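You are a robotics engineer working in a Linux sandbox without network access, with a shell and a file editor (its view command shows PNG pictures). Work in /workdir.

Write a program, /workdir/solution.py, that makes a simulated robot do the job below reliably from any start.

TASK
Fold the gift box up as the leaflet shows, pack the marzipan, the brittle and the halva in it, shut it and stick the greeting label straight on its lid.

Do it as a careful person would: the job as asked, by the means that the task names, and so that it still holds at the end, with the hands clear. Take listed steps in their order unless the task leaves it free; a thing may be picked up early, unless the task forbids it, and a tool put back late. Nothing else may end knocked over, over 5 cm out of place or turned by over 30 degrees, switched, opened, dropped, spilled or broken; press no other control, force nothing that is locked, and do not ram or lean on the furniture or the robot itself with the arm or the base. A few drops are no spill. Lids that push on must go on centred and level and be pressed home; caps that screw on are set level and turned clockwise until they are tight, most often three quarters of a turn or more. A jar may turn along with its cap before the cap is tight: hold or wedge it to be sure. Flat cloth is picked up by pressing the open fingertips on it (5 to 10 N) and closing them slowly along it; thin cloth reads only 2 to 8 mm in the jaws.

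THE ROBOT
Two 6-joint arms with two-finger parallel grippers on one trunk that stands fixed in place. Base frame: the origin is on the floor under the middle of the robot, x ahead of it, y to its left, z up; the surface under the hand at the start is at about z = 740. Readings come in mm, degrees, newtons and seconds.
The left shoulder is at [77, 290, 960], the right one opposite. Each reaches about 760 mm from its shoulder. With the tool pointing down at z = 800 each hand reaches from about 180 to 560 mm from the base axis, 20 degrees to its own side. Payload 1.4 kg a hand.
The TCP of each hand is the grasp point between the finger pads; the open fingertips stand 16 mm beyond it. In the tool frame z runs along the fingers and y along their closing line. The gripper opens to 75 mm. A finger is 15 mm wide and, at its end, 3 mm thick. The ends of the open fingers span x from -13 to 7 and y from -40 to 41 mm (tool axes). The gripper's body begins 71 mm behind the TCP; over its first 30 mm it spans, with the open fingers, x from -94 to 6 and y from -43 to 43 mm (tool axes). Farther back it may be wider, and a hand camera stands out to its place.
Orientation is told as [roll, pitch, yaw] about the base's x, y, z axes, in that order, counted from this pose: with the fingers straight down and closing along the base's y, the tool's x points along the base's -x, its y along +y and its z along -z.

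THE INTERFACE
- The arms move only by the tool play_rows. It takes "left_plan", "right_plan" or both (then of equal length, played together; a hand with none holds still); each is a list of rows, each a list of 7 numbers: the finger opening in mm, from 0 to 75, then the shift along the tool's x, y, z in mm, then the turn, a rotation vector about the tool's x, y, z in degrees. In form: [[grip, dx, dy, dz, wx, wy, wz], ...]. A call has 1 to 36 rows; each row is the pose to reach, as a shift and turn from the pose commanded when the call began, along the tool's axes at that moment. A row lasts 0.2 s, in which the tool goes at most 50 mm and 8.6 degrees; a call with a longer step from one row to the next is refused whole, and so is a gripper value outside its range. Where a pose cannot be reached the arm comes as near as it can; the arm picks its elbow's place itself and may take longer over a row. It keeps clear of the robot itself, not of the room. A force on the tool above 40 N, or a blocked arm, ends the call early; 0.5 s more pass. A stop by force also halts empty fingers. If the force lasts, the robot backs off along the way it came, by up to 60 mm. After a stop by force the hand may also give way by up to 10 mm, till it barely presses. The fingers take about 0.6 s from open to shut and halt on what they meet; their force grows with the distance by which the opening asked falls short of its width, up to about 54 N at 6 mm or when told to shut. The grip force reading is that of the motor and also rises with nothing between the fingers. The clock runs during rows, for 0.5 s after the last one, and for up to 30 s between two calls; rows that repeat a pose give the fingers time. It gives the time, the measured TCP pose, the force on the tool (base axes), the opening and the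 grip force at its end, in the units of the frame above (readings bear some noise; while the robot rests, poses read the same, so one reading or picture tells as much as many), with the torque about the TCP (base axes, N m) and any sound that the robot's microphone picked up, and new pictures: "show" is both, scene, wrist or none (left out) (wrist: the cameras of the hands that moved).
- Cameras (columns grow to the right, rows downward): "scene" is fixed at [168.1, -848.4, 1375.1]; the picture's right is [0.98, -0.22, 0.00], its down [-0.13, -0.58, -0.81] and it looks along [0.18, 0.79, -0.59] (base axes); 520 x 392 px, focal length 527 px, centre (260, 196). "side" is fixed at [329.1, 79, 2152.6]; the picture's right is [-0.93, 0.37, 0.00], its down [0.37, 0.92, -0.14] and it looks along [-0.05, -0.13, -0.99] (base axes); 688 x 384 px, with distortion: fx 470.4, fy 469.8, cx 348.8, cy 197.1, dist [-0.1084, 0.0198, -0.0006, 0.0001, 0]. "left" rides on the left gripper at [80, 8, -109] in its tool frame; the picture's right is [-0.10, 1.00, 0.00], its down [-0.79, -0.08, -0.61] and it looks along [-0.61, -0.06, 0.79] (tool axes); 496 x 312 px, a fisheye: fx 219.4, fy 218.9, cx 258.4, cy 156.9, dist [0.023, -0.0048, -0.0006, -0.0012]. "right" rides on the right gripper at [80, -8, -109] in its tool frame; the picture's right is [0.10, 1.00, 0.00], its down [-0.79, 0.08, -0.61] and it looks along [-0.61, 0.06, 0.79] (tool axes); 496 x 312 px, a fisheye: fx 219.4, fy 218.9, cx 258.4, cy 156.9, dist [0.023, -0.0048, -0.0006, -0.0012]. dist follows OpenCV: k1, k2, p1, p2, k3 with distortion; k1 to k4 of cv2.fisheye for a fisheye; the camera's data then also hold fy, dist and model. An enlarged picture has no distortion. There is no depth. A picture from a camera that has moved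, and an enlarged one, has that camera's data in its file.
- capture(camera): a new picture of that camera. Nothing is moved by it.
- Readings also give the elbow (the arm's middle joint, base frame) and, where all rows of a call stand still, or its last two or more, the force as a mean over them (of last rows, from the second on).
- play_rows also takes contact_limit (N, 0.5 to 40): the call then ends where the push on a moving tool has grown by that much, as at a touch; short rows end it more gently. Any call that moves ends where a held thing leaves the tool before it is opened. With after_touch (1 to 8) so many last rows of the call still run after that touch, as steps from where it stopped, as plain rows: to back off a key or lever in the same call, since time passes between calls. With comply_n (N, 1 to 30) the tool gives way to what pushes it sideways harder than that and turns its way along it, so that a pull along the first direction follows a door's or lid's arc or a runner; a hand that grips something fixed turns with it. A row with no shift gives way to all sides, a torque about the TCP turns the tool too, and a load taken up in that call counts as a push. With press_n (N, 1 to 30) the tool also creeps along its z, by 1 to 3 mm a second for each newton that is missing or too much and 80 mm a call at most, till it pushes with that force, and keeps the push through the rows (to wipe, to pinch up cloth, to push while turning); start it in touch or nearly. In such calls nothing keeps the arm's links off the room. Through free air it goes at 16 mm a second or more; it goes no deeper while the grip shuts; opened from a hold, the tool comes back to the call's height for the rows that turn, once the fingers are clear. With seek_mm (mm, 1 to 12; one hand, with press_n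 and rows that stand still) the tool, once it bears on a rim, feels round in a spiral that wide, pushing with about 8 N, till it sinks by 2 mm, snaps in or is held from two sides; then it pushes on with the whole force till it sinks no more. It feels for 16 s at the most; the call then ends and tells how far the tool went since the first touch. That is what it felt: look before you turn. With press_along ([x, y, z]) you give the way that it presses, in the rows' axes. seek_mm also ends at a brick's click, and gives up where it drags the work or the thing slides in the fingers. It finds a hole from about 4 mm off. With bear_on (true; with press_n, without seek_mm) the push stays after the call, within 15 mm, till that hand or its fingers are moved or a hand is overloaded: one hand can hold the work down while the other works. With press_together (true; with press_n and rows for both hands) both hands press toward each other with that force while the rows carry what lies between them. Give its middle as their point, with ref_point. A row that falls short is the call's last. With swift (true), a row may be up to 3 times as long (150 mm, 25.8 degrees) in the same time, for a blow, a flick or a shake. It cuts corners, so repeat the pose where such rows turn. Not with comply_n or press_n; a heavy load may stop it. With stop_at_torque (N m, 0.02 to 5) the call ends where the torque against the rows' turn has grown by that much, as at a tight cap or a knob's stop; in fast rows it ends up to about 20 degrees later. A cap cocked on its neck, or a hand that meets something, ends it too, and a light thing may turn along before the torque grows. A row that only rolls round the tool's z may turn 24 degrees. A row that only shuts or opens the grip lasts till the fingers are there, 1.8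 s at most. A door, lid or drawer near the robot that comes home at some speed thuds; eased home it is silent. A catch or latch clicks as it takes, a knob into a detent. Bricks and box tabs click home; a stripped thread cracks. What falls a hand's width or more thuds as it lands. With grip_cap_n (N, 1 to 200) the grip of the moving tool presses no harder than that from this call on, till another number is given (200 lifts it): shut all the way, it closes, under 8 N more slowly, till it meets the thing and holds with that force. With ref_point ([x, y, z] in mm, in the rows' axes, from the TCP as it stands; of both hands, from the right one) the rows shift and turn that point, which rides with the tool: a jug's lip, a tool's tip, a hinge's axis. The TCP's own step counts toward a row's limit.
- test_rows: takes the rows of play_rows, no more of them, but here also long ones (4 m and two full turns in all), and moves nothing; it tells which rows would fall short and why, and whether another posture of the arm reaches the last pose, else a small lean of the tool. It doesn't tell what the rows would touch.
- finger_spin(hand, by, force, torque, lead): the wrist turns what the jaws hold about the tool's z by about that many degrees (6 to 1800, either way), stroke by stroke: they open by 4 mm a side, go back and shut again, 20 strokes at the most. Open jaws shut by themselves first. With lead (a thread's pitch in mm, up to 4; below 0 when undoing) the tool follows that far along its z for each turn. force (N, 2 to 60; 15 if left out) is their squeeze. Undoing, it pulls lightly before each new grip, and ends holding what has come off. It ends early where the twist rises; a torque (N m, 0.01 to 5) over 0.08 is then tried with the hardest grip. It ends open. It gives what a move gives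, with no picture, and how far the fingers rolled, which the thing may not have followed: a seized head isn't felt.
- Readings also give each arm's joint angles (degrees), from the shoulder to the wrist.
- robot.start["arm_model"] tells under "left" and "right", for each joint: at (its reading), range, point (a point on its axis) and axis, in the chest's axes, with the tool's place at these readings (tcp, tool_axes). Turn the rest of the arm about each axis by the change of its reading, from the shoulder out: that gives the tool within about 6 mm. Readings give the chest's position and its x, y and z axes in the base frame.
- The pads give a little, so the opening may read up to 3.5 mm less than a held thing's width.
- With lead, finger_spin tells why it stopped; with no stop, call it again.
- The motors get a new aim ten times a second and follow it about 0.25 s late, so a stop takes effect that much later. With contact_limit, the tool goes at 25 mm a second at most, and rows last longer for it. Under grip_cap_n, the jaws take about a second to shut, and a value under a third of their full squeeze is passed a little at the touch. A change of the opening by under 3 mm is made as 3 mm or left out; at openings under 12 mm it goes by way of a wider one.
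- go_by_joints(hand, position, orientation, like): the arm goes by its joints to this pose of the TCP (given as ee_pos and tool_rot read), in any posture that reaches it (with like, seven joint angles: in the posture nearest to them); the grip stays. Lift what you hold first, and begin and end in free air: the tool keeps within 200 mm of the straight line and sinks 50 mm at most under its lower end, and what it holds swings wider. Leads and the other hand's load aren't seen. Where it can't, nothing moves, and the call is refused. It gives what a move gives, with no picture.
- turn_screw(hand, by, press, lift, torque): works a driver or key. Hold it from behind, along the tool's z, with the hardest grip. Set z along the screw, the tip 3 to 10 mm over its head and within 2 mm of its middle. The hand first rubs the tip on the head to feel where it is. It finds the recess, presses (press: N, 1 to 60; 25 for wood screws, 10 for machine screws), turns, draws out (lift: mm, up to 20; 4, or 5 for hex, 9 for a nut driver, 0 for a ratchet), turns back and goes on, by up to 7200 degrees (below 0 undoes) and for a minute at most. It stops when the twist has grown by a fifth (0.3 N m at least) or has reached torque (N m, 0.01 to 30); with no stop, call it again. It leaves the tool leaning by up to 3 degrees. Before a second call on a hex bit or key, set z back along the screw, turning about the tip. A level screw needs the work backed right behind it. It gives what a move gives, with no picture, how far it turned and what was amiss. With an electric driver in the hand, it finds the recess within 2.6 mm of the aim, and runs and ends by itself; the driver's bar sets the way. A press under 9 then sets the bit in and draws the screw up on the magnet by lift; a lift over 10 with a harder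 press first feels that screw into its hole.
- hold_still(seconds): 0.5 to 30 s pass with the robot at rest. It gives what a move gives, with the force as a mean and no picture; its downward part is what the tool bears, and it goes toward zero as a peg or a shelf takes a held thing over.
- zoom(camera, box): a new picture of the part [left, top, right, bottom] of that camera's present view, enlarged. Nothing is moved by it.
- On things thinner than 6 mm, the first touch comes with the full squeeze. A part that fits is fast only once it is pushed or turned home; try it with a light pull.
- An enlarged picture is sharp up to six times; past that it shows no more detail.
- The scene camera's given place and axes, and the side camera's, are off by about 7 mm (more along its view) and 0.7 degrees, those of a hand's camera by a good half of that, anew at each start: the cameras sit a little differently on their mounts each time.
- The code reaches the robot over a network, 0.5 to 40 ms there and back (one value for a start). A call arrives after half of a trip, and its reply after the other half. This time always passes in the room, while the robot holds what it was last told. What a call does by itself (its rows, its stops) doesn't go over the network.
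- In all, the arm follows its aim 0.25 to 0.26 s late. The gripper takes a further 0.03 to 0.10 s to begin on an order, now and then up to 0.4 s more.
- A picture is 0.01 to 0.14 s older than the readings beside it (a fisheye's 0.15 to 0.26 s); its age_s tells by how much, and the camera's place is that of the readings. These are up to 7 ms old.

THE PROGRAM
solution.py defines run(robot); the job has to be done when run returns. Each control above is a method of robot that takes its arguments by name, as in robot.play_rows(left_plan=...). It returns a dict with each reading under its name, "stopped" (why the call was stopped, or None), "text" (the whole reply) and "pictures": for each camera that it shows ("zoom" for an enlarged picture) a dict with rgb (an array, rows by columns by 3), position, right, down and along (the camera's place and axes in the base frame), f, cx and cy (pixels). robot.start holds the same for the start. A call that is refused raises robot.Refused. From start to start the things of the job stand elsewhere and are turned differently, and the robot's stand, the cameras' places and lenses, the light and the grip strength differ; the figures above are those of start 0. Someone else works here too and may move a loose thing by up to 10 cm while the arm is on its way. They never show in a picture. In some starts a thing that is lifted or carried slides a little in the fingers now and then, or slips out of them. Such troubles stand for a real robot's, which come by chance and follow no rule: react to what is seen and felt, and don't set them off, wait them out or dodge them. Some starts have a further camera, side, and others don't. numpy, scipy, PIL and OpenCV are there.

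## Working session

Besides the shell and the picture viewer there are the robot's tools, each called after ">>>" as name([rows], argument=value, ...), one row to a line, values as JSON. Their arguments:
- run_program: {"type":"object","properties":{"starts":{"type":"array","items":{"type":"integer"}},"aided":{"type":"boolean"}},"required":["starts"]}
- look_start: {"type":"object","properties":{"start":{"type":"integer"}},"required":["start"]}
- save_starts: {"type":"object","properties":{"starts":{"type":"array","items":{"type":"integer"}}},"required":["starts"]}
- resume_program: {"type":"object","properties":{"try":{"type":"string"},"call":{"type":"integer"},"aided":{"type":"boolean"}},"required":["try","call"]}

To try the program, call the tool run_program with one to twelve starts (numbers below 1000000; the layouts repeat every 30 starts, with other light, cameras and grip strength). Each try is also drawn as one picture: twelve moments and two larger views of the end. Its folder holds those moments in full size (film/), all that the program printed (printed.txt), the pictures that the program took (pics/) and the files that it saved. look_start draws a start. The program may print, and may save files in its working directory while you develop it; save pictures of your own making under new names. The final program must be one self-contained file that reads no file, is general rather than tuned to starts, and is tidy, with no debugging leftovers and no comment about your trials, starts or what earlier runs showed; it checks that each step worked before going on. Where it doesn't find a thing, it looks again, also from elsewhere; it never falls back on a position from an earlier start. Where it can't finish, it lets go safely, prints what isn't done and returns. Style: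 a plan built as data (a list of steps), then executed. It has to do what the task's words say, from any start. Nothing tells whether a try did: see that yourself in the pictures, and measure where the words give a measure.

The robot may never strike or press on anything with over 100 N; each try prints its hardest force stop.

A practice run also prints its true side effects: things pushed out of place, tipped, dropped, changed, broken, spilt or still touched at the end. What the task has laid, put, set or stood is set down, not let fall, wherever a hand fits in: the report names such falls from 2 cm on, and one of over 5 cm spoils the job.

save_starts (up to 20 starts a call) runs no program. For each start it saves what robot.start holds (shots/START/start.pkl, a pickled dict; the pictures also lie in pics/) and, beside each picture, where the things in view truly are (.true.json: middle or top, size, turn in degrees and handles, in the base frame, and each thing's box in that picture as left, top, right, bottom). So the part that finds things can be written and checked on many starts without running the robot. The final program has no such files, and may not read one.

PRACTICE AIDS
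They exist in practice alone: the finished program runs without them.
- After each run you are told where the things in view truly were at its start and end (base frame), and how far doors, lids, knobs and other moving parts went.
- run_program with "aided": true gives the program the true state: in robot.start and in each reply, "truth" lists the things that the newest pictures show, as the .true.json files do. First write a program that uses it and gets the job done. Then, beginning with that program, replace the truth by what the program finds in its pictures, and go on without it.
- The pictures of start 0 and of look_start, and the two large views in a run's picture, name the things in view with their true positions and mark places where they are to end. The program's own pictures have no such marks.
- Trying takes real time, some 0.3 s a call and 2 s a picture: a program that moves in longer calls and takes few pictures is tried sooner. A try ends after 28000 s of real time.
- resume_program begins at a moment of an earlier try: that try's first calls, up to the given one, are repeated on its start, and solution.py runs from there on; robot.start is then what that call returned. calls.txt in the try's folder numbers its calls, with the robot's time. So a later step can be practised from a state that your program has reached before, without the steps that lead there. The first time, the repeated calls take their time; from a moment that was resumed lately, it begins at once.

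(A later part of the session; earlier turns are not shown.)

```bash
cd /workdir; cat dev/vis.py dev/kin.py dev/mot.py
```

```text
def robust_fit(res,x,scale,steps=4,prior=None,eps=1e-2):
    """Gauss-Newton with Cauchy weights; prior: 1/sigma for each unknown"""
    x=np.array(x,float); P=np.zeros(len(x)) if prior is None else np.asarray(prior,float)**2
    for _ in range(steps):
        r=res(x); J=np.stack([(res(x+eps*e)-r)/eps for e in np.eye(len(x))],1)
        d=np.zeros(len(x))
        for _ in range(5):
            w=1/(1+((r+J@d)/scale)**2)/scale**2
            A=J.T@(J*w[:,None])+np.diag(P+1e-9); d=-np.linalg.solve(A,J.T@(w*r)+P*x)
        x=x+d
    return x,res(x),A
def peak(d,s):
    k=np.clip(np.argmax(d,1),1,d.shape[1]-2); a,b,c=np.take_along_axis(d,k[:,None]+[-1,0,1],1).T
    return s[k]+(s[1]-s[0])*np.clip(.5*(a-c)/np.minimum(a-2*b+c,-1e-6),-1,1),b
FINGER_BACK=[(6,3.3,11),(6,4.2,6),(6,5.3,0),(6,6.35,-6),(6,7.6,-12),(6,9.95,-18),(6,12.45,-24),(6,15,-30)]
FINGER_PAD=[(-9.7,.4,12),(-14.3,.4,7),(-19.8,.4,0),(-23.9,.4,-7),(-28.2,.4,-14)]
FINGER_END=[(6,1.5,14.8)]
def finger_edges(gap):
    P=np.array(FINGER_BACK+FINGER_PAD+FINGER_END)+[0,gap/2,0]; D=np.array([(0,1,0)]*8+[(0,-1,0)]*5+[(0,0,1.)])
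    return np.vstack([P,P*[1,-1,1]]),np.vstack([D,D*[1,-1,1]])
def fit_mount(pics,X,gap):
    p=pics[0]; img=cv2.GaussianBlur(np.mean([q['rgb'][...,1] for q in pics],0).astype(np.float32),(0,0),.6)
    P,D=finger_edges(gap); m=np.zeros(6)
    for reach in (14,8,5,3,2.5):
        u=project(p,P,X@delta(m)); n=project(p,P+D,X@delta(m))-u; n/=np.linalg.norm(n,axis=1)[:,None]
        s=np.arange(-reach-1,reach+1.1,.5); pr=np.log(sample(img,u[:,None]+s[None,:,None]*n[:,None])+20) if reach>4 else sample(img,u[:,None]+s[None,:,None]*n[:,None])
        t=u+peak(pr[:,4:]-pr[:,:-4],s[2:-2])[0][:,None]*n
        m,r,A=robust_fit(lambda m:((project(p,P,X@delta(m))-t)*n).sum(1),m,max(.4,reach/5),2,1/MOUNT_SPREAD)
    return m,A,np.median(np.abs(r))
MOUNT_SPREAD=np.array([2.5,2.5,4.5,.3,.3,.3])
JOINTS=(0,1,3,4,5,6)
class Kin:
    def __init__(s,m,chest=960.):
        s.at=np.array(m['at'])[list(JOINTS)]; s.rng=np.array(m['range'])[list(JOINTS)]
        s.pt=np.array(m['point'])[list(JOINTS)]+[0,0,chest]; s.ax=np.array(m['axis'])[list(JOINTS)]
        s.ax/=np.linalg.norm(s.ax,axis=1)[:,None]
        u,_,v=np.linalg.svd(np.array(m['tool_axes']).T)
        s.T0=T_(u@v,np.array(m['tcp'])+[0,0,chest])
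    def chain(s,q):
        T=np.eye(4); pts=[]; axs=[]
        for p,a,d in zip(s.pt,s.ax,np.radians(q-s.at)):
            pts.append(T[:3,:3]@p+T[:3,3]); axs.append(T[:3,:3]@a)
            R=cv2.Rodrigues(a*d)[0]; T=T@T_(R,p-R@p)
        return T@s.T0,np.array(pts),np.array(axs)
    def fk(s,q): return s.chain(q)[0]
    def jac(s,q):
        T,p,a=s.chain(q)
        return T,np.vstack([np.radians(np.cross(a,T[:3,3]-p)).T,a.T])
    def ik(s,G,q,n=30,spare=0):
        """The joints for a pose, and what is missed (mm, degrees). At the end of its reach the tool tilts rather than falls short."""
        q=np.array(q,float); w=np.array([1,1,1,.6,.6,.6]); low,high=s.rng[:,0]+spare*np.array([1,1,6,1,1,1]),s.rng[:,1]-spare
        for _ in range(n):
            T,J=s.jac(q); e=np.r_[G[:3,3]-T[:3,3],np.degrees(cv2.Rodrigues(G[:3,:3]@T[:3,:3].T)[0][:,0])]; J=J*w[:,None]
            for _ in range(3):
                d=np.linalg.solve(J.T@J+.02*np.eye(6),J.T@(e*w)); stuck=((q<=low)&(d<0))|((q>=high)&(d>0))
                if not stuck.any(): break
                J[:,stuck]=0
            q=np.clip(q+d*min(1,12/max(1e-9,np.abs(d).max())),low,high)
            if np.abs(d).max()<.005: break
        return q,np.linalg.norm(e[:3])+np.linalg.norm(e[3:])/4
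def joints(r,h): return np.array(r[h+'_joint angles'])[list(JOINTS)]
H=('left','right')
DEAD=np.array([.34,1.2,.93,.74,.72,.62])
LASH=np.array([.18,.08,.05,.08,.08,.16])
STIFF=np.radians([75,70,70,10,10,10.])
FLEX=np.array([0,.02,.01,.6,.38,.3])
TIP=np.array([1.,0,16])
def grav(K,q):
    T,p,a=K.chain(q)
    tau=np.zeros(6)
    for c,m,l in (((p[1]+p[2])/2,1.5,2),((p[2]+p[3])/2,1.,3),(p[4],.8,5),(tf(T,[-40,0,-110]),1.,6)):
        tau[:l]+=np.sum(a[:l]*np.cross((c-p[:l])/1000,[0,0,-9.8*m]),1)
    return tau
class Arm:
    def __init__(s,h,r,model):
        s.h=h; s.K=Kin(model); s.off=np.zeros(6); s.mount=np.zeros(6); s.dead=DEAD.copy()
        s.q=joints(r,h); s.read(r); s.qc=s.q.copy(); s.cmd=s.K.fk(s.q); s.grip=min(75,r[h+'_finger_gap']); s.goal=s.pose(); s.load=np.zeros(6)
    def read(s,r):
        s.q=s.K.ik(pose(r,s.h),joints(r,s.h))[0]; s.gap=r[s.h+'_finger_gap']
    def lag(s): return np.clip((s.qc-s.load-s.q)/(.7*s.dead),-1,1) if hasattr(s,'load') else np.zeros(6)
    def bend(s,q,lag): return s.off+FLEX*grav(s.K,q)-LASH*lag
    def pose(s): return s.K.fk(s.q+s.bend(s.q,s.lag()))
    def camera(s,p): return s.pose()@inv(s.K.fk(s.q))@camT(p)@delta(s.mount)
    def force(s):
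        J=s.K.jac(s.q)[1]; J[:3]*=180/np.pi/1000
        return np.linalg.solve(J.T,(s.qc-s.q)*STIFF)[:3]
    def rows(s,way):
        warned=0; out=[]; q=s.q.copy(); lag=s.lag(); last=s.cmd; g0=s.grip
        for T,g,F in way:
            qt,err=s.K.ik(T,q+s.off,spare=3.5)
            if err>1 and not warned: warned=1; print('unreachable',s.h,T[:3,3],R2rpy(T[:3,:3]),qt,err)
            if err>12: raise Trouble('the %s hand cannot reach its work'%s.h)
            qn=qt-s.bend(qt,0)
            lag=np.clip(lag+(qn+LASH*lag-q)/.15,-1,1)
            q=qn+LASH*lag
            _,p,a=s.K.chain(q)
            load=np.sum(a*np.cross((tf(T,TIP)-p)/1000,F),1)/STIFF
            qc=np.clip(q+lag*s.dead+load,s.K.rng[:,0]+.3,s.K.rng[:,1]-.3)
            out.append((s.K.fk(qc),g,qc,load))
        return out
def step_size(A,B): return max(np.linalg.norm(A[:3,3]-B[:3,3])/49,np.linalg.norm(logR(A[:3,:3].T@B[:3,:3]))/8.4)
class Bot:
    carrying=False
    def __init__(s,robot):
        s.robot=robot; s.r=robot.start; s.heard=[]
        s.arm={h:Arm(h,s.r,s.r['arm_model'][h]) for h in H}
    def take(s,r):
        s.r=r; s.heard+=re.findall(r'\w+',str(r.get('heard','')))
        for a in s.arm.values(): a.read(r)
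        return r
    def jump(s,h,T):
        a=s.arm[h]; q,_=a.K.ik(T,[25,30,90,60,90,25]); q=q-a.bend(q,0); C=a.K.fk(q)
        s.take(s.robot.go_by_joints(hand=h,position=[float(v) for v in C[:3,3]],orientation=[float(v) for v in R2rpy(C[:3,:3])]))
        a.cmd=C; a.qc=q; a.goal=T; a.load=np.zeros(6); a.lost=False
    def play(s,ways,**kw):
        n=max(len(v) for v in ways.values())
        rows={h:s.arm[h].rows(v+[v[-1]]*(n-len(v))) for h,v in ways.items()}
        source=[]; fine={h:[] for h in rows}; last={h:s.arm[h].cmd for h in rows}
        for i in range(n):
            m=int(np.ceil(max(1e-3,*(step_size(last[h],rows[h][i][0]) for h in rows))))
            for h in rows:
                fine[h]+=[(interp(last[h],rows[h][i][0],(k+1)/m),)+rows[h][i][1:] for k in range(m)]; last[h]=rows[h][i][0]
            source+=[i]*m
        n=len(fine[h])
        for k in range(0,n,36):
            plans={}
            for h,v in fine.items():
                I=inv(s.arm[h].cmd)
                plans[h+'_plan']=[[float(np.clip(g,0,75))]+[float(x) for x in np.r_[(I@T)[:3,3],logR((I@T)[:3,:3])]] for T,g,_,_ in v[k:k+36]]
            s.take(s.robot.play_rows(**plans,**{**kw,**({} if k+36>=n else {'show':'none'})}))
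            for h,v in fine.items():
                a=s.arm[h]; a.cmd,a.grip,a.qc,a.load=v[k:k+36][-1]; a.goal=ways[h][-1][0]
            for k_,v_ in s.r.items():
                if 'out of reach' in k_: print('SHORT',k_[:5],v_[:90],s.arm[k_[:5].strip('_ ')].goal[:3,3]); s.arm[k_[:5].strip('_ ')].lost=True; raise Trouble('the arm falls short')
            if s.r['stopped']:
                print('STOP',s.r['stopped'])
                kept={h:[(a.goal,a.grip,getattr(a,'F',np.zeros(3)))] for h,a in s.arm.items()}
                for a in s.arm.values(): a.qc=a.q.copy(); a.cmd=a.K.fk(a.q); a.load=np.zeros(6)
                if 'left the tool' in s.r['stopped'] and not s.carrying:
                    done=source[min(n-1,k+int(re.search(r'row (\d+)',s.r['stopped'])[1])-1)]
                    return s.play({**kept,**{h:v[min(done,len(v)-1):] for h,v in ways.items()}},**kw)
                for a in s.arm.values(): a.goal=a.pose(); a.F=np.zeros(3)
                raise Trouble(s.r['stopped'])
        return s.r
    def move(s,mm=20,deg=5,hold=0,kw={},**tg):
        """each target: pose or (pose, grip[, force])"""
        legs={}
        for h,Ts in tg.items():
            if not isinstance(Ts,list): Ts=[Ts]
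            a=s.arm[h]; A=a.goal; g0=a.grip; F0=getattr(a,'F',np.zeros(3)); v=[]
            for T in Ts:
                T=T if isinstance(T,tuple) else (T,)
                B=T[0]; g1=T[1] if len(T)>1 and T[1] is not None else g0; F1=np.array(T[2],float) if len(T)>2 else np.zeros(3)
                n=int(max(1,np.ceil(np.linalg.norm(A[:3,3]-B[:3,3])/mm),np.ceil(np.linalg.norm(logR(A[:3,:3].T@B[:3,:3]))/deg),np.ceil(np.linalg.norm(F1-F0)/3)))
                v+=[(interp(A,B,t),g0+(g1-g0)*t,F0+(F1-F0)*t) for t in np.arange(1,n+1)/n]
                A,g0,F0=B,g1,F1
            legs[h]=v+[v[-1]]*hold; a.F=F0
        return s.play(legs,**kw)
    def err(s,h):
        a=s.arm[h]; return tf(a.pose(),TIP)-tf(a.goal,TIP)
    def settle(s,*hs,tol=1.2,tries=3):
        for _ in range(tries):
            todo=[h for h in hs if np.linalg.norm(s.err(h))>tol]
            if not todo: break
            for h in todo:
                a=s.arm[h]; qt,_=a.K.ik(a.goal,a.q); e=qt-(a.q+a.bend(a.q,a.lag())); lead=a.qc-a.q
                J=a.K.jac(a.q)[1]
                big=np.abs(e)*np.linalg.norm(J[:3],axis=0)>.35*tol
                qc=np.where(~big,a.qc,np.where(lead*e>0,a.qc+e+np.sign(e)*np.maximum(0,.8*a.dead-np.abs(lead)),a.q+e+np.sign(e)*.85*a.dead))
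                a.next=qc
            plans={}
            for h in todo:
                a=s.arm[h]; T=a.K.fk(a.next); D=inv(a.cmd)@T
                plans[h+'_plan']=[[float(a.grip)]+[float(x)*t for x in np.r_[D[:3,3],logR(D[:3,:3])]] for t in (.5,1)]
                a.cmd=T; a.qc=a.next
            s.take(s.robot.play_rows(**plans))
def at(p,R,pt=TIP): return T_(R,np.asarray(p,float)-R@np.asarray(pt,float))
```

```bash
cd /workdir; cat dev/trk.py dev/bars.py
```

```text
NAMES=list(PANELS)
HULL={n:cv2.convexHull(p['poly'].astype(np.float32),clockwise=False)[:,0].astype(float) for n,p in PANELS.items()}
def half_planes(poly):
    d=np.roll(poly,-1,0)-poly; n=np.c_[d[:,1],-d[:,0]]/np.linalg.norm(d,axis=1)[:,None]
    return n,(n*poly).sum(1)
SIDES={n:half_planes(p) for n,p in HULL.items()}
def outside(name,P):
    n,c=SIDES[name]; return (P[...,:2]@n.T-c).max(-1)
def rims(step=3.):
    rows=[]
    for k,(name,p) in enumerate(PANELS.items()):
        for a,b in zip(p['poly'],np.roll(p['poly'],-1,0)):
            L=np.linalg.norm(b-a)
            if L<6: continue
            d=(b-a)/L; n=np.array([d[1],-d[0]])
            for t in np.linspace(2.5,L-2.5,max(1,int(L/step))):
                q=a+d*t
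                if abs(q[1])>227 and 19<abs(q[0])<45: continue
                joint=[max(k,j) for j,o in enumerate(NAMES) if (PANELS[o]['parent']==name or p['parent']==o) and outside(o,q+n)<0]
                rows.append([*q,0,*n,0,k,joint[0] if joint else -1])
    rows=np.array(rows); return rows[:,:3],rows[:,3:6],rows[:,6].astype(int),rows[:,7].astype(int)
RIM,RIM_OUT,RIM_PANEL,RIM_HINGE=rims()
def stack(B,ang):
    F=frames(ang); return B@np.array([F[n] for n in NAMES])
def carry(F,P,k): return np.einsum('nij,nj->ni',F[k,:3,:3],P)+F[k,:3,3]
def first_hit(F,eye,P,own):
    """how far along each ray from the eye through P (1 at P) it first meets a panel other than its own"""
    best=np.full(len(P),np.inf)
    for k,name in enumerate(NAMES):
        o=(eye-F[k,:3,3])@F[k,:3,:3]; d=(P-eye)@F[k,:3,:3]
        t=(np.sign(o[2])*HALF_T-o[2])/np.where(np.abs(d[:,2])<1e-9,1e-9,d[:,2])
        best=np.where((t>0)&(t<best)&(own!=k)&(outside(name,o+t[:,None]*d)<0),t,best)
    return best
def corners(a,b): return np.array(np.meshgrid(*zip(a,b))).reshape(3,-1).T.astype(float)
def hand_parts(gap):
    plate=np.array([(6,0,16),(-5,0,16),(6,3.5,16),(6,8,-12),(-35,0,-15),(6,24,-50),(-55,0,-30),(6,0,-66)])
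    root=np.array([(6,0,-30),(-55,0,-30),(-94,0,-43),(-94,0,-66),(6,24,-66),(6,24,-50),(-94,8,-66)])
    fingers=[(part+[0,gap/2,0])*[1,s,1] for part in (plate,root) for s in (1,-1)]
    return fingers+[corners((-94,-43,-90),(6,43,-66)),corners((-76,-32,-260),(-12,32,-90)),corners((76,-20,-135),(104,20,-107))]
def hand_mask(p,C,hands):
    mask=np.zeros(p['rgb'].shape[:2],np.uint8)
    for T,gap,own in hands:
        for part in hand_parts(gap)[:5 if own else 7]:
            P=tf(T,np.vstack([part,(part[:,None]+part[None]).reshape(-1,3)/2])); d=P-C[:3,3]
            P=P[d@C[:3,2]>.1*np.linalg.norm(d,axis=1)]
            if len(P)>2:
                hull=cv2.convexHull(project(p,P,C).astype(np.int32)); cv2.fillConvexPoly(mask,hull,1); cv2.polylines(mask,[hull],True,1,7 if own else 17)
    return mask
class View:
    """A picture, prepared for finding the card in it. error: spread of the camera's place about pivot (mm, degrees)."""
    def __init__(s,p,C,hands=(),pivot=None,error=(4,1.2)):
        s.p,s.C,s.eye=p,C,C[:3,3]
        s.pivot=T_(np.eye(3),s.eye if pivot is None else pivot); s.error=np.repeat(error,3).astype(float)
        a=s.smooth=cv2.GaussianBlur(p["rgb"].astype(np.float32),(0,0),.8)
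        s.green=np.log((a[...,1]+6)/(a[...,0]+6)); s.diff=a[...,1]-a[...,0]; s.light=np.log(a[...,1]+10)
        rows,cols=np.indices(a.shape[:2])
        s.free=1.-hand_mask(p,C,hands).astype(np.float32)
        if p.get('model')=='fisheye': s.free[np.hypot(cols-p['cx'],rows-p['cy'])>236]=0
    def px(s,P): return project(s.p,P,s.C)
    def shift(s,x): return s.pivot@delta(x)@inv(s.pivot)
    def edges(s,F,ang,which=None):
        """The rim points that should show: place on the panel, panel, pixel, outward normal, and whether card lies beyond."""
        fold=np.array([ang.get(n,0.) for n in NAMES]+[0])[RIM_HINGE]
        use=(RIM_HINGE<0)|(fold>30)
        if which is not None: use&=np.isin(RIM_PANEL,which)
        k,N,fold,cut=RIM_PANEL[use],RIM_OUT[use],fold[use],RIM_HINGE[use]<0
        side=np.sign(np.einsum('nj,nj->n',s.eye-F[k,:3,3],F[k,:3,2]))
        L=RIM[use]+side[:,None]*[0,0,HALF_T]-N*(np.where(side>0,1.1,-.5)*HALF_T*np.tan(np.radians(np.minimum(fold,140))/2))[:,None]
        P=carry(F,L,k); u=s.px(P); far=np.linalg.norm(P-s.eye,axis=1)
        t=s.px(carry(F,L+np.cross([0,0,1],N),k))-u; n=np.c_[t[:,1],-t[:,0]]/(np.linalg.norm(t,axis=1)[:,None]+1e-9)
        scale=((s.px(carry(F,L+N,k))-u)*n).sum(1); n*=np.sign(scale)[:,None]; scale=np.abs(scale)
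        band=((s.px(carry(F,L-side[:,None]*[0,0,2*HALF_T],k))-u)*n).sum(1)
        ok=(scale>.12)&((P-s.eye)@s.C[:3,2]>.2*far)&(sample(s.free,u[:,None])[:,0]>.99)&((1-first_hit(F,s.eye,P,k))*far<2.5)
        beyond=first_hit(F,s.eye,carry(F,L+N*(3/np.maximum(scale,.3))[:,None],k),k)
        card=np.isfinite(beyond)&~(cut&(band>1.2))
        ok&=~(card&cut&((beyond-1)*far<6))
        return L[ok],k[ok],u[ok],n[ok],card[ok]
    def response(s,u,n,card,reach):
        """How much each place along the normals looks like the card's edge."""
        t=np.arange(-reach-2,reach+2.1,.5); pts=u[:,None]+t[None,:,None]*n[:,None]
        g,l,free,d=(sample(m,pts) for m in (s.green,s.light,s.free,s.diff))
        colour=np.clip((g[:,:-8]-.08)/.1,0,1)*np.clip((g[:,:-8]-np.minimum(g[:,6:-2],g[:,8:])-.06)/.12,0,1)
        colour*=np.clip((d[:,2:-6]-d[:,6:-2])/np.maximum(d[:,:-8],3),0,None)
        shade=np.clip((np.minimum(g[:,:-8],g[:,8:])-.08)/.1,0,1)*np.abs(l[:,2:-6]-l[:,6:-2])*2.5
        return t[4:-4],np.nan_to_num(np.where(card[:,None],np.maximum(colour,shade),colour)*free[:,:-8]*free[:,8:])
    def score(s,F,ang,which=None,reach=2):
        """Rim points that lie on an edge count for the model, the others against it."""
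        L,k,u,n,card=s.edges(F,ang,which)
        if len(u)==0: return 0.
        t,r=s.response(u,n,card,reach)
        return float(((np.minimum(r/.4,1)*np.exp(-.5*(t/reach)**2)).max(1)-np.where(card,.2,.4)).sum())
def family(name):
    ks=[]
    for k,n in enumerate(NAMES):
        if n==name or (PANELS[n]['parent'] and NAMES.index(PANELS[n]['parent']) in ks): ks.append(k)
    return ks
def planar(x,y,yaw,z=0.): return T_(Rz(yaw),[x,y,z])
class Fit:
    """The box's pose and hinge angles, and for each view the shift by which that camera sees it displaced."""
    def __init__(s,views,B,ang):
        s.views,s.B,s.ang=views,B,dict(ang); s.shifts=[np.eye(4)]*len(views); s.errors=np.zeros((len(views),6))
        s.count=0; s.share=0.; s.sigma={}; s.seen={}
    def score(s,ang=None,which=None,reach=2):
        ang=ang or s.ang; F=stack(s.B,ang)
        return sum(v.score(E@F,ang,which,reach) for v,E in zip(s.views,s.shifts))
    def scan(s,name,low,high):
        """Tries a hinge over its range and keeps the angle that the pictures bear out best."""
        tries=np.arange(low,high+1,3.)
        scores=[s.score({**s.ang,name:a},family(name),3)-.02*abs(a-s.ang.get(name,0)) for a in tries]
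        s.ang[name]=tries[np.argmax(scores)]
    def refine(s,spread,moved=(10,10,3),reaches=(14,8,5,3,2.5)):
        """Moves the model onto the edges in view. spread: how far off each hinge may be; moved: likewise the box."""
        free=list(spread); m=3+6*len(s.views); B,ang=s.B,s.ang
        x=np.r_[np.zeros(3),s.errors.ravel(),np.zeros(len(free))]
        prior=1/np.concatenate([moved,*[v.error for v in s.views],[spread[n] for n in free]])
        def state(x): return B@planar(*x[:3]),{**ang,**{n:ang.get(n,0.)+d for n,d in zip(free,x[m:])}},[v.shift(e) for v,e in zip(s.views,x[3:m].reshape(-1,6))]
        for reach in reaches:
            s.B,s.ang,s.shifts=state(x); F=stack(s.B,s.ang); found=[]; tally=[]
            for v,E in zip(s.views,s.shifts):
                L,k,u,n,card=v.edges(E@F,s.ang); off=top=np.zeros(0)
                if len(u):
                    t,r=v.response(u,n,card,reach); off,top=peak(r*np.exp(-.5*(t/reach)**2),t)
                ok=top>.12; found.append((L[ok],k[ok],(u+off[:,None]*n)[ok],n[ok],np.where(card,.6,1)[ok]))
                tally.append(np.c_[k,card,ok&(np.abs(off)<1.3)])
            if sum(len(f[0]) for f in found)<20: return s
            def misses(x):
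                B,ang,shifts=state(x); F=stack(B,ang)
                return np.concatenate([((v.px(carry(E@F,L,k))-goal)*n).sum(1)*w for v,E,(L,k,goal,n,w) in zip(s.views,shifts,found)])
            x,_,A=robust_fit(misses,x,max(.6,reach/4),2,prior*2)
        s.B,s.ang,s.shifts=state(x); s.errors=x[3:m].reshape(-1,6); k,card,good=np.vstack(tally).T
        s.count=int(good.sum()); s.share=good[card==0].sum()/max(1,(card==0).sum())
        s.sigma=dict(zip(free,2*np.sqrt(np.diag(np.linalg.inv(A)))[m:])); s.seen={n:int(good[k==j].sum()) for j,n in enumerate(NAMES)}
        return s
    def sound(s): return s.count>60 and s.share>.62
def inner_points(step=22.):
    P,k=[],[]
    for j,name in enumerate(NAMES):
        low,high=HULL[name].min(0)+7,HULL[name].max(0)-7
        grid=np.array([(x,y,0) for x in np.linspace(low[0],high[0],int((high[0]-low[0])/step)+2) for y in np.linspace(low[1],high[1],int(max(0,high[1]-low[1])/step)+2)])
        grid=grid[outside(name,grid)<-5]; P.append(grid); k+=[j]*len(grid)
    return np.vstack(P),np.array(k)
INNER,INNER_PANEL=inner_points()
def search(views,B,ang,shift,turn,keep=4):
    """The poses within shift (mm) and turn (degrees) of B at which the model covers the most green, best first."""
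    F=stack(np.eye(4),ang); cut=np.flatnonzero(RIM_HINGE<0)[::5]
    inner=carry(F,INNER,INNER_PANEL); ring=carry(F,RIM[cut]+16*RIM_OUT[cut],RIM_PANEL[cut])
    steps=np.arange(-shift,shift+1,12.); grid=np.array([(x,y,0) for x in steps for y in steps]); turns=np.arange(-turn,turn+1,5.)
    total=np.zeros((len(turns),len(grid)))
    for v in views:
        clear=ring[np.isinf(first_hit(F,tf(inv(B),v.eye),ring,-1))]; P=np.vstack([inner,clear])
        weight=np.r_[np.ones(len(inner)),-.7*np.ones(len(clear))]; evidence=cv2.blur(np.clip(v.green/.2,-1,1)*v.free,(5,5))
        for j,a in enumerate(turns):
            W=tf(B@planar(0,0,a),P)+grid[:,None]; ahead=(W-v.eye)@v.C[:3,2]>10
            total[j]+=(np.nan_to_num(sample(evidence,v.px(W)))*ahead)@weight
    out=[]
    for _ in range(keep):
        j,i=np.unravel_index(np.argmax(total),total.shape); out.append(planar(*grid[i,:2],0)@B@planar(0,0,turns[j]))
        total[np.ix_(np.abs(turns-turns[j])<8,np.linalg.norm(grid-grid[i],axis=1)<20)]=-np.inf
    return out
SIZE=dict(marzipan=(100,32,18),brittle=(75,42,17),halva=(60,46,18),label=(85,60,.2))
SWEETS=('marzipan','brittle','halva')
BOARD_Z=748.; LABEL_Z=815.
def colour_of(v,name):
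    """How much each pixel looks like this thing, from 0 to 1."""
    r,g,b=np.log(v.smooth+6).transpose(2,0,1); red,blue=r-g,b-g
    if name=='label': return b/.8
    fit=dict(halva=(blue-red-.05)/.3,marzipan=np.minimum(red+blue-.08,red-.15)/.3,brittle=np.minimum(red-blue-.8,.45-red-blue)/.35)[name]
    return np.clip(fit,0,1)
def cuboid_edges(size):
    """Points on the edges of a block that stands on the origin, each with the normals of its two faces."""
    rows=[]; half=np.array(size)/2
    for along,a,b in (np.roll(np.eye(3),k,0) for k in range(3)):
        for n,m in ((a,b),(a,-b),(-a,b),(-a,-b)):
            rows+=[((n+m+t*along)*half+[0,0,half[2]],n,m,along) for t in np.linspace(-.85,.85,int(half@along/2))]
    return np.array(rows).transpose(1,0,2)
def fit_block(v,name,T,spread=(12,12,.01,.01,.01,10),reaches=(14,8,4,3)):
    """Moves a block onto its outline in the picture. Returns its pose, the share of the outline that fits, and the share in view."""
    P,A,B,D=cuboid_edges(SIZE[name]); colour=colour_of(v,name); x=np.zeros(6)
    for reach in reaches:
        G=T@delta(x); sight=tf(inv(G),v.eye)-P; rim=((sight*A).sum(1)>0)!=((sight*B).sum(1)>0)
        u=v.px(tf(G,P)); n=(v.px(tf(G,P+D))-u)[:,::-1]*[1,-1]; n/=np.linalg.norm(n,axis=1)[:,None]+1e-9
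        n*=np.sign(((v.px(tf(G,P+A+B))-u)*n).sum(1))[:,None]; use=rim&(sample(v.free,u[:,None])[:,0]>.99)
        if use.sum()<12: return G,0,0
        t=np.arange(-reach-3,reach+3.1,.5); line=u[use,None]+t[None,:,None]*n[use,None]; c,rgb=(np.nan_to_num(sample(m,line)) for m in (colour,v.smooth))
        step=np.linalg.norm(rgb[:,4:-8]-rgb[:,8:-4],axis=2); step/=np.linalg.norm(rgb[:,2:-10]+rgb[:,10:-2],axis=2)/2+20
        inside=np.clip(2*(np.max([c[:,:-12],c[:,2:-10],c[:,4:-8]],0)-c[:,12:]),0,1)
        off,top=peak(5*step*inside*np.exp(-.5*(t[6:-6]/reach)**2),t[6:-6]); goal=u[use]+off[:,None]*n[use]
        x,r,_=robust_fit(lambda x:((v.px(tf(T@delta(x),P[use]))-goal)*n[use]).sum(1)*(top>.15),x,max(.7,reach/4),2,2/np.array(spread))
    return T@delta(x),np.mean((top>.15)&(np.abs(r)<1.5)),use.sum()/rim.sum()
def find_block(v,name,z,x=(150,800),y=(-150,620)):
    """The likeliest pose of a thing that lies at this height, and how well it fits."""
    length,width,height=SIZE[name]; grid=np.stack(np.meshgrid(np.arange(*x,2.),np.arange(*y,2.),z+height),-1)[:,:,0]
    ahead=(grid-v.eye)@v.C[:3,2]>.2*np.linalg.norm(grid-v.eye,axis=2)
    mask=(np.nan_to_num(sample(colour_of(v,name)*v.free,v.px(grid)))*ahead>.45).astype(np.uint8); found=[(None,0)]
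    for outline in cv2.findContours(cv2.morphologyEx(mask,cv2.MORPH_CLOSE,np.ones((7,7))),cv2.RETR_EXTERNAL,cv2.CHAIN_APPROX_SIMPLE)[0]:
        centre,(a,b),turn=cv2.minAreaRect(outline*2)
        if .4<a*b/length/width<3:
            for yaw in (turn,turn+90):
                T,share,shown=fit_block(v,name,planar(centre[0]+x[0],centre[1]+y[0],yaw,z),(25,25,.01,.01,.01,20),(20,14,8,4,3)); found.append((T,share*shown))
    return max(found,key=lambda f:f[1])
def find_label(v):
    """The likeliest pose of the bright label on its dark feeder, and how well it fits."""
    x,y=np.meshgrid(np.arange(150,800,4.),np.arange(-720,0,4.)); grid=np.stack([x,y,0*x+LABEL_Z],-1); u=v.px(grid)
    shown=((grid-v.eye)@v.C[:3,2]>.2*np.linalg.norm(grid-v.eye,axis=2))&(sample(v.free,u)>.9); shown=shown.astype(np.float32)
    light=np.nan_to_num(sample(np.log(v.smooth.mean(2)+10),u))*shown; a,b=np.meshgrid(*[np.arange(-124,125,4.)]*2); best=(-1,)
    def mean(image,mask): return cv2.filter2D(image,-1,(mask/mask.sum()).astype(np.float32),borderType=cv2.BORDER_CONSTANT)
    for yaw in range(-60,61,10):
        si,co=sincos(yaw); along,across=co*a+si*b,np.abs(co*b-si*a)
        label=(np.abs(along)<39)&(across<27); feeder=(along>-14)&(along<92)&(across<53)&((along>47)|(across>34))
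        seen=[mean(shown,m)+1e-3 for m in (label,feeder)]; level=[mean(light,m)/n for m,n in zip((label,feeder),seen)]
        rough=[np.sqrt(np.maximum(0,mean(light**2,m)/n-l**2)) for m,n,l in zip((label,feeder),seen,level)]
        score=(level[0]-level[1]-rough[0]-2*rough[1])*seen[0]*seen[1]; k=np.argmax(score)
        best=max(best,(score.flat[k],x.flat[k],y.flat[k],yaw))
    T,share,shown=fit_block(v,'label',planar(*best[1:],LABEL_Z),reaches=(8,5,3,3))
    return T,share*shown*np.clip(best[0]/.4,0,1)
```

```bash
cd /workdir; cat dev/core.py dev/nav.py dev/place.py
```

```text
S=dict(left=1,right=-1); LR=dict(left='L',right='R'); OTHER=dict(left='right',right='left')
OPEN=75; TABLE=740.; CARD_Z=741.5
CREASE=.0138
class Trouble(Exception):
    """A step did not go as planned."""
def sincos(a): return np.sin(np.radians(a)),np.cos(np.radians(a))
def axes(z,x):
    z=np.array(z,float)/np.linalg.norm(z); x=np.array(x,float); x=x-z*(x@z); x/=np.linalg.norm(x)
    return np.stack([x,np.cross(z,x),z],1)
def hand(h,lean,pitch=0,yaw=0):
    """Tool axes: leaning outward, pitched (below 0 the fingers point ahead), and turned so that the camera goes outward."""
    return Rx(-S[h]*lean)@Ry(pitch)@Rz(-S[h]*yaw)@R0
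def up(T,z): return planar(0,0,0,z)@T
def back_off(T,d): return T@planar(0,0,0,-d)
def yaw_of(T): return np.degrees(np.arctan2(T[1,0],T[0,0]))
def finger_points(gap):
    z=np.linspace(15,-50,27); edge=np.interp(-z,[-15,-6,15,30,40,43],[-4,-14,-35,-55,-75,-94]); thick=np.interp(-z,[-15,0,12,30,50],[3,5.3,7.6,15,24])
    P=np.vstack([np.c_[edge,0*z+3,z],np.c_[0*z+6,thick,z]])+[0,gap/2,0]
    return np.vstack([P,P*[1,-1,1]])
def touch(F,panel,R,spot,side=-1,gap=0):
    """The tool's pose with its tip at a spot of a panel and the fingers just touching the outer (-1) or inner (1) face."""
    T=at([*spot,0],F[:3,:3].T@R); P=tf(T,finger_points(gap))
    T[2,3]+=side*(HALF_T-(P[outside(panel,P)<.5,2]*side).min())
    return F@T
class Core:
    def __init__(s,robot):
        s.robot=robot; s.bot=Bot(robot); s.arm=s.bot.arm; s.B=planar(350,-30,0,CARD_Z); s.ang={n:0. for n in NAMES}
        s.frame={}; s.packed={}; s.holding=set(); s.error=(8,3.5)
    def move(s,**k): return s.bot.move(**k)
    def view(s,camera):
        p=s.robot.capture(camera=camera)['pictures'][camera]; hands=[(a.pose(),a.gap,h==camera) for h,a in s.arm.items()]
        if camera not in H: return View(p,camT(p),hands,None,(8,.8))
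        a=s.arm[camera]; return View(p,a.camera(p),hands,tf(a.pose(),TIP),s.error)
    def look(s,*hs,scan={},moved=None,must=True):
        """Finds the box afresh with these hands' cameras; scan: hinges that have been worked, with the range they may be in."""
        views=[s.view(h) for h in hs]; moved=moved or ((3,3,1) if s.holding else (10,10,3))
        spread={n:2. for n in NAMES if s.ang[n]>5}; spread.update({n:12. for n in scan})
        def fit(B,reaches):
            f=Fit(views,B,s.ang).refine(spread,moved,reaches)
            for n,(low,high) in scan.items(): f.scan(n,low,high)
            return f.refine({**spread,**{n:5. for n in scan}},(3,3,1),(6,4,2.5)) if scan else f
        f=fit(s.B,(14,8,5,3,2.5))
        if f.share<.8 and must:
            f=max([f]+[fit(B,(20,12,8,5,3,2.5)) for B in search(views,s.B,s.ang,24 if s.holding else 120,10 if s.holding else 35,3)],key=Fit.score)
        s.seen(hs,f)
        if not f.sound():
            if must: raise Trouble('the box is not to be made out')
            return f
        s.frame={h:E@inv(s.B)@f.B for h,E in s.frame.items()}|{h:E@f.B for h,E in zip(hs,f.shifts)}; s.B,s.ang=f.B,f.ang
        return f
    def seen(s,hs,f): pass
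    def home_pose(s,h): return s.B@at([-25,S[h]*160,185],hand(h,15,0,75))
    def home(s,*hs,grip=OPEN): s.move(mm=35,deg=7,hold=2,**{h:(s.home_pose(h),grip) for h in hs})
    def park(s,h): s.move(mm=35,deg=7,**{h:s.B@at([-25,S[h]*235,190],hand(h,15,0,60))})
    def survey(s,**scan):
        free=[h for h in H if h not in s.holding]; s.home(*free)
        return s.look(*free,scan=scan)
    def aim(s,grip=0,**poses):
        """Goes to these poses (box frame, the last near the work) and measures there how the box lies for each hand."""
        s.move(mm=35,deg=7,hold=2,**{h:[(s.frame[h]@T,grip) for T in Ts] for h,Ts in poses.items()})
        s.look(*poses,must=False)
    def hold(s,h,spot,R,force=11,gap=0):
        """Pins the card to the table with the fingertips."""
        T=at([*spot,HALF_T],R)
        if h in s.holding: s.holding.remove(h); s.move(mm=25,**{h:[s.arm[h].goal]})
        else: s.move(mm=35,deg=7,**{h:(s.frame[h]@up(T,110),gap)})
        s.aim(gap,**{h:[up(T,30)]}); T=s.frame[h]@T
        s.move(mm=8,hold=1,**{h:[(up(T,10),gap),(T,gap),(T,gap,[0,0,-force])]}); s.holding.add(h)
    def let_go(s,h):
        if h in s.holding:
            T=s.arm[h].goal; s.holding.remove(h); gap=s.arm[h].grip or 30*(s.arm[h].gap>1)
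            s.move(mm=25,kw=dict(grip_cap_n=200),**{h:[T,(T,gap),(T,gap),back_off(T,15),up(back_off(T,70),50)]})
    def stroke(s,h,panel,keys,spot,side=-1,push=1.,gap=0):
        """Waypoints (box frame) that swing a panel through keys of (angle, lean, pitch, yaw), with the force its crease takes."""
        keys=np.c_[keys,np.broadcast_to(spot,(len(keys),2))]; p=PANELS[panel]; way=[]; width=np.ptp(p['poly']@p['axis'][:2])
        for t in np.linspace(0,len(keys)-1,int(np.abs(np.diff(keys[:,0])).sum()/9)+2):
            a,*turn,x,y=[np.interp(t,range(len(keys)),k) for k in keys.T]; F=frames({**s.ang,panel:a})[panel]
            radius=np.linalg.norm(np.cross([x,y,0]-p['piv'],p['axis'])); bend=max(0,min(a-s.ang[panel],max(.45*a,15))) if side<0 else -15
            way.append((touch(F,panel,hand(h,*turn),(x,y),side,gap),gap,F[:3,2]*push*CREASE*width*bend/radius))
        return way
    def follow(s,ways,**k):
        return s.move(**{'mm':10,**k},**{h:[(s.frame[h]@w[0],w[1],s.frame[h][:3,:3]@(w[2] if len(w)>2 else np.zeros(3))) for w in way] for h,way in ways.items()})
    def expect(s,ok,otherwise):
        if not ok: raise Trouble(otherwise)
    def gripping(s,what,*hs): s.expect(min(s.arm[h].gap for h in hs)>.8,what+' is not in the jaws')
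    def wait(s,seconds): s.bot.take(s.robot.hold_still(seconds=seconds))
    # ---- finding the blank and calibrating the arms on it
    def find_blank(s):
        views=[s.view(c) for c in s.robot.start['pictures']]
        fits=[Fit(views,B,s.ang).refine({},(15,15,5),(24,16,10,6,4,2.5)) for B in search(views,planar(350,-30,0,CARD_Z),s.ang,220,45,2)]
        f=max(fits,key=Fit.score)
        if not f.sound(): raise Trouble('the blank is not to be made out')
        s.B=f.B; s.frame={h:s.B for h in H}; s.least_x=s.B[0,3]-65-.9*abs(yaw_of(s.B))
    def calibrate(s):
        """Looks at the flat blank from several postures and fits each arm's joint offsets and camera mount."""
        x,y=np.clip(s.B[0,3]+50,340,420),s.B[1,3]*.7; shots={h:[] for h in H}
        s.move(mm=35,deg=7,**{h:T_(a.pose()[:3,:3],np.r_[a.pose()[:2,3],max(a.pose()[2,3],950)]) for h,a in s.arm.items()})
        for dx,dy,z,*turn in ((-20,150,930,10,0,0),(20,120,870,0,-25,-20),(-30,170,860,48,5,0),(30,180,875,30,-25,25),(-40,150,885,20,-5,85),(10,165,845,20,0,10)):
            s.move(mm=35,deg=7,hold=3,**{h:(T_(hand(h,*turn),[x+dx,y+S[h]*dy,z]),OPEN) for h in H})
            for h,a in s.arm.items():
                v=s.view(h); f=Fit([v],s.B,s.ang).refine({},(.01,.01,.01),(26,18,12,8,5,3,2.5))
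                if f.sound(): shots[h].append((a.q.copy(),a.bend(a.q,a.lag())-a.off,inv(a.K.fk(a.q))@camT(v.p),inv(f.shifts[0]@s.B)@v.C,np.abs(a.qc-a.q),v.p))
        if min(map(len,shots.values()))<4: raise Trouble('too few views of the blank')
        mounts={h:fit_mount([t[5] for t in shots[h]],shots[h][0][2],OPEN) for h in H}
        def misses(x):
            out=[]
            for h,own in zip(H,x[3:].reshape(2,12)):
                out.append(np.linalg.cholesky(mounts[h][1]).T@(own[6:]-mounts[h][0]))
                for q,bend,X,C,_,_ in shots[h]:
                    model=s.arm[h].K.fk(q+bend+own[:6]); true=s.B@planar(*x[:3])@C@inv(X@delta(own[6:]))
                    out.append(np.r_[tf(true,TIP)-tf(model,TIP),logR(true[:3,:3]@model[:3,:3].T)*4])
            return np.ravel(out)*2
        own=np.r_[1/np.array([1,1.2,1.2,2,1.5,2]),np.zeros(6)]
        x,r,_=robust_fit(misses,np.r_[np.zeros(9),mounts['left'][0],np.zeros(6),mounts['right'][0]],2,3,np.r_[1/6,1/6,1,own,own])
        if np.percentile(np.abs(r),90)>14: raise Trouble('the views of the blank disagree')
        for h,own in zip(H,x[3:].reshape(2,12)):
            a=s.arm[h]; a.off,a.mount=own[:6],own[6:]; a.goal=a.pose(); a.dead=(DEAD+np.median([t[4] for t in shots[h]],0))/2
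        s.B=s.B@planar(*x[:3]); s.frame={h:s.B for h in H}; s.error=(4,1.2); s.cal=(x,np.percentile(np.abs(r),90)/2)
def hand_cloud(gap):
    pairs=[(part[:,None]+part[None]).reshape(-1,3)/2 for part in hand_parts(gap)]
    wrist=[(-44+60*c,60*si,z) for si,c in zip(*sincos(np.arange(0,360,45))) for z in (-165,-220)]
    return np.unique(np.vstack(pairs+[wrist,np.linspace((0,0,-125),(70,0,-122),4)]).round(),axis=0)
def slab(T,length,width): return tf(T,[(x,y,0) for x in np.linspace(-length/2,length/2,int(length/18)+2) for y in np.linspace(-width/2,width/2,int(width/18)+2)])
class Travel(Core):
    def obstacles(s):
        """Points on top of everything that stands on the table."""
        F=stack(s.B,s.ang); P=[carry(F,RIM[::5],RIM_PANEL[::5]),carry(F,INNER,INNER_PANEL)]
        P+=[slab(up(T,SIZE[n][2]),*SIZE[n][:2]) for n,T in s.sweets.items()]
        return np.vstack(P+[slab(s.label@planar(40,0,0),120,118),slab(s.label,85,60)])
    def room(s,poses,gap,load=()):
        """The least clearance of the hand, and of what it carries, in these poses."""
        tops=s.obstacles(); cloud=np.vstack([hand_cloud(gap),*load]); least=[]
        for T in poses:
            P=tf(T,cloud); P=P[P[:,2]<tops[:,2].max()+40]; near=tops[np.linalg.norm(tops[:,:2]-T[:2,3],axis=1)<300]
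            d=P[:,None]-near; d[...,2]=np.maximum(d[...,2],0)
            least.append(min(np.sqrt((d*d).sum(2).min(initial=1600)),(P[:,2]-TABLE+15).min(initial=40)))
        return np.array(least)
    def posture(s,h,T):
        a=s.arm[h]; bearing=np.degrees(np.arctan2(S[h]*T[1,3]-300,T[0,3]-60))
        return min((a.K.ik(T,[15-bearing,45,75,50,90,roll],50,3.5) for roll in (-50,50)),key=lambda t:t[1])
    def in_reach(s,h,T):
        D=inv(s.arm[h].cmd)@T
        return 'every row is in reach' in s.robot.test_rows(**{h+'_plan':[[0.,*map(float,D[:3,3]),*map(float,logR(D[:3,:3]))]]})['text']
    def travel(s,h,goal,grip=None,load=(),mm=35):
        """Goes to a pose by the lowest way that is clear of the things on the table, turning the joints evenly."""
        a=s.arm[h]; grip=a.grip if grip is None else grip; ways=[]
        def raised(T,z): return up(T,max(0,z-tf(T,TIP)[2]))
        for z in (0,830,880,930,1010):
            for beside in ([],[s.B@at([-50,S[h]*240,95],hand(h,0,-20))]):
                stops=[a.goal]+[raised(T,z) for T in [a.goal]+beside+[goal]]+[goal]; qs=[s.posture(h,T)[0] for T in stops]
                way=[a.K.fk(q) for p,n in zip(qs,qs[1:]) for q in np.linspace(p,n,int(np.abs(n-p).max()/5)+2)[1:] if np.abs(n-p).max()>.1]
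                room=s.room([a.goal]+way+[goal],max(grip,a.gap),load); ends=np.minimum(np.linalg.norm([T[:3,3]-a.goal[:3,3] for T in [a.goal]+way+[goal]],axis=1)/4+room[0],
                     np.linalg.norm([T[:3,3]-goal[:3,3] for T in [a.goal]+way+[goal]],axis=1)/4+room[-1])
                ways.append(((room-np.minimum(22,.7*ends)).min(),way))
                if ways[-1][0]>=0: break
            if ways[-1][0]>=0: break
        margin,way=max(ways,key=lambda w:w[0])
        if margin<0: print('   tight way',h,round(margin))
        s.move(mm=mm,deg=8,hold=2,**{h:[(T,grip) for T in way[:-1]+[goal]]})
LOOKOUTS=dict(left=[(400,310,910),(400,430,900),(400,200,900),(530,330,890),(290,330,900)],right=[(430,-400,960),(430,-300,960),(430,-480,960),(500,-400,930),(350,-400,960)])
class Finding(Travel):
    def find_things(s):
        """Looks over the table from one place after another till it has seen the sweets and the label."""
        found={n:(None,0) for n in SIZE}
        for k in range(5):
            hs=[h for h in H if min(score for n,(_,score) in found.items() if (n=='label')==(h=='right'))<.65]
            if not hs: break
            s.move(mm=35,deg=7,hold=2,**{h:[(up(s.arm[h].goal,max(0,930-s.arm[h].goal[2,3])),OPEN),(at(LOOKOUTS[h][k],hand(h,0,-15,70)),OPEN)] for h in hs})
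            for h in hs:
                v=s.view(h)
                for n in ['label'] if h=='right' else SWEETS:
                    found[n]=max(found[n],find_label(v) if n=='label' else find_block(v,n,BOARD_Z,(150,800),(60,560)),key=lambda f:f[1])
            print('   found',*[f'{n}={score:.2f}' for n,(_,score) in found.items()])
        for n,(_,score) in found.items(): s.expect(score>.4,'the %s is not to be found'%n)
        s.label=found['label'][0]; s.sweets={n:found[n][0] for n in SWEETS}
        places=np.array([T[:2,3] for T in s.sweets.values()]); row=np.linalg.svd(places-places.mean(0))[2][0]
        s.board=planar(*places.mean(0),np.degrees(np.arctan2(row[1],row[0])),BOARD_Z); s.check_things()
def rectangle(T,length,width): return tf(T,[(x,y,0) for x in np.linspace(-length/2,length/2,13) for y in np.linspace(-width/2,width/2,13) if length/2 in(x,-x) or width/2 in(y,-y)])
# The room that the work takes beside the box, clear of each neighbour: from x, to x, out to y (box frame).
FLAT=[(-124,124,153),(-63,63,232),(124,240,142),(240,302,84)]
ROOM=dict(
    flat=dict(feeder=FLAT+[(-20,170,235)],board=FLAT),
    lid=dict(feeder=[(-130,130,150)],board=[(-63,63,100)],sweets=[(-63,63,150)]),
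    walls=dict(feeder=[(-63,63,232),(-130,170,235)],board=[(-63,63,232)]),
    right=dict(feeder=[(-16,88,278)],board=[(-63,63,232)]),
    left=dict(feeder=[(-150,150,170)],board=[(-63,63,232),(-16,10,246)],sweets=[(-40,45,262)]))
class Placing(Finding):
    def clearance(s,places,room):
        near=dict(feeder=np.vstack([rectangle(s.label,85,60),rectangle(s.label@planar(40,0,0),120,118)]),board=rectangle(s.board,250,130),
                  sweets=np.vstack([rectangle(T,*SIZE[n][:2]) for n,T in s.sweets.items()]))
        least=np.full(len(places),99.); si,co=sincos(places[:,2:])
        for name,spans in room.items():
            dx,dy=near[name][:,0]-places[:,:1],near[name][:,1]-places[:,1:2]; x,y=co*dx+si*dy,np.abs(co*dy-si*dx)
            for x0,x1,out in spans:
                a,b=np.maximum(x0-x,x-x1),y-out; least=np.minimum(least,np.where((a>0)&(b>0),np.hypot(a,b),np.maximum(a,b)).min(1))
        return least
    def best_place(s,work,low,high):
        """Where to put the box, with x between low and high, so that the work has room; None if it has that already."""
        now=np.array([*s.B[:2,3],yaw_of(s.B)]); low=max(low,s.least_x); high=max(low,high)
        places=np.array([now]+[(x,y,a) for x in np.arange(low,high+1,10) for y in range(-140,101,10) for a in range(-20,21,5)])
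        x,y,a=places.T; aside=np.abs(a-5)*2.5+np.abs(y+20)*.6 if work=='lid' else np.abs(a)*.6+np.abs(y)*.1
        cost=3*np.maximum(0,28-s.clearance(places,ROOM[work]))+aside+(x-low)*.2+np.abs(x-np.clip(x,low-8,high+8))*5
        cost[0]-=14; best=np.argmin(cost)
        return planar(*places[best],CARD_Z) if best else None
    def slide_box(s,work,low,high):
        """Takes the box by its front wall and slides it to where the next work has room."""
        place=s.best_place(work,low,high)
        if place is None: return
        print('   to',ints([*place[:2,3],yaw_of(place)]))
        h='right' if place[1,3]+s.B[1,3]<0 else 'left'
        for g in H: s.let_go(g)
        s.survey(); s.park(OTHER[h]); wall=88
        def grip(depth): return frames({'front':wall})['front']@at([-XL+depth,S[h]*42,0],Ry(-90)@hand(h,15,0,90))
        s.aim(30,**{h:[grip(-70),grip(-20)]}); s.follow({h:[(grip(24),30),(grip(24),0)]},hold=2,kw=dict(grip_cap_n=25)); s.gripping('the front wall',h)
        s.frame={g:E@inv(s.B)@place for g,E in s.frame.items()}; s.B=place
        s.follow({h:[(grip(24),0)]},mm=12,deg=3,hold=2); s.follow({h:[(grip(24),30)]*3+[(grip(-60),30)]},mm=20,kw=dict(grip_cap_n=200)); s.survey()
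```

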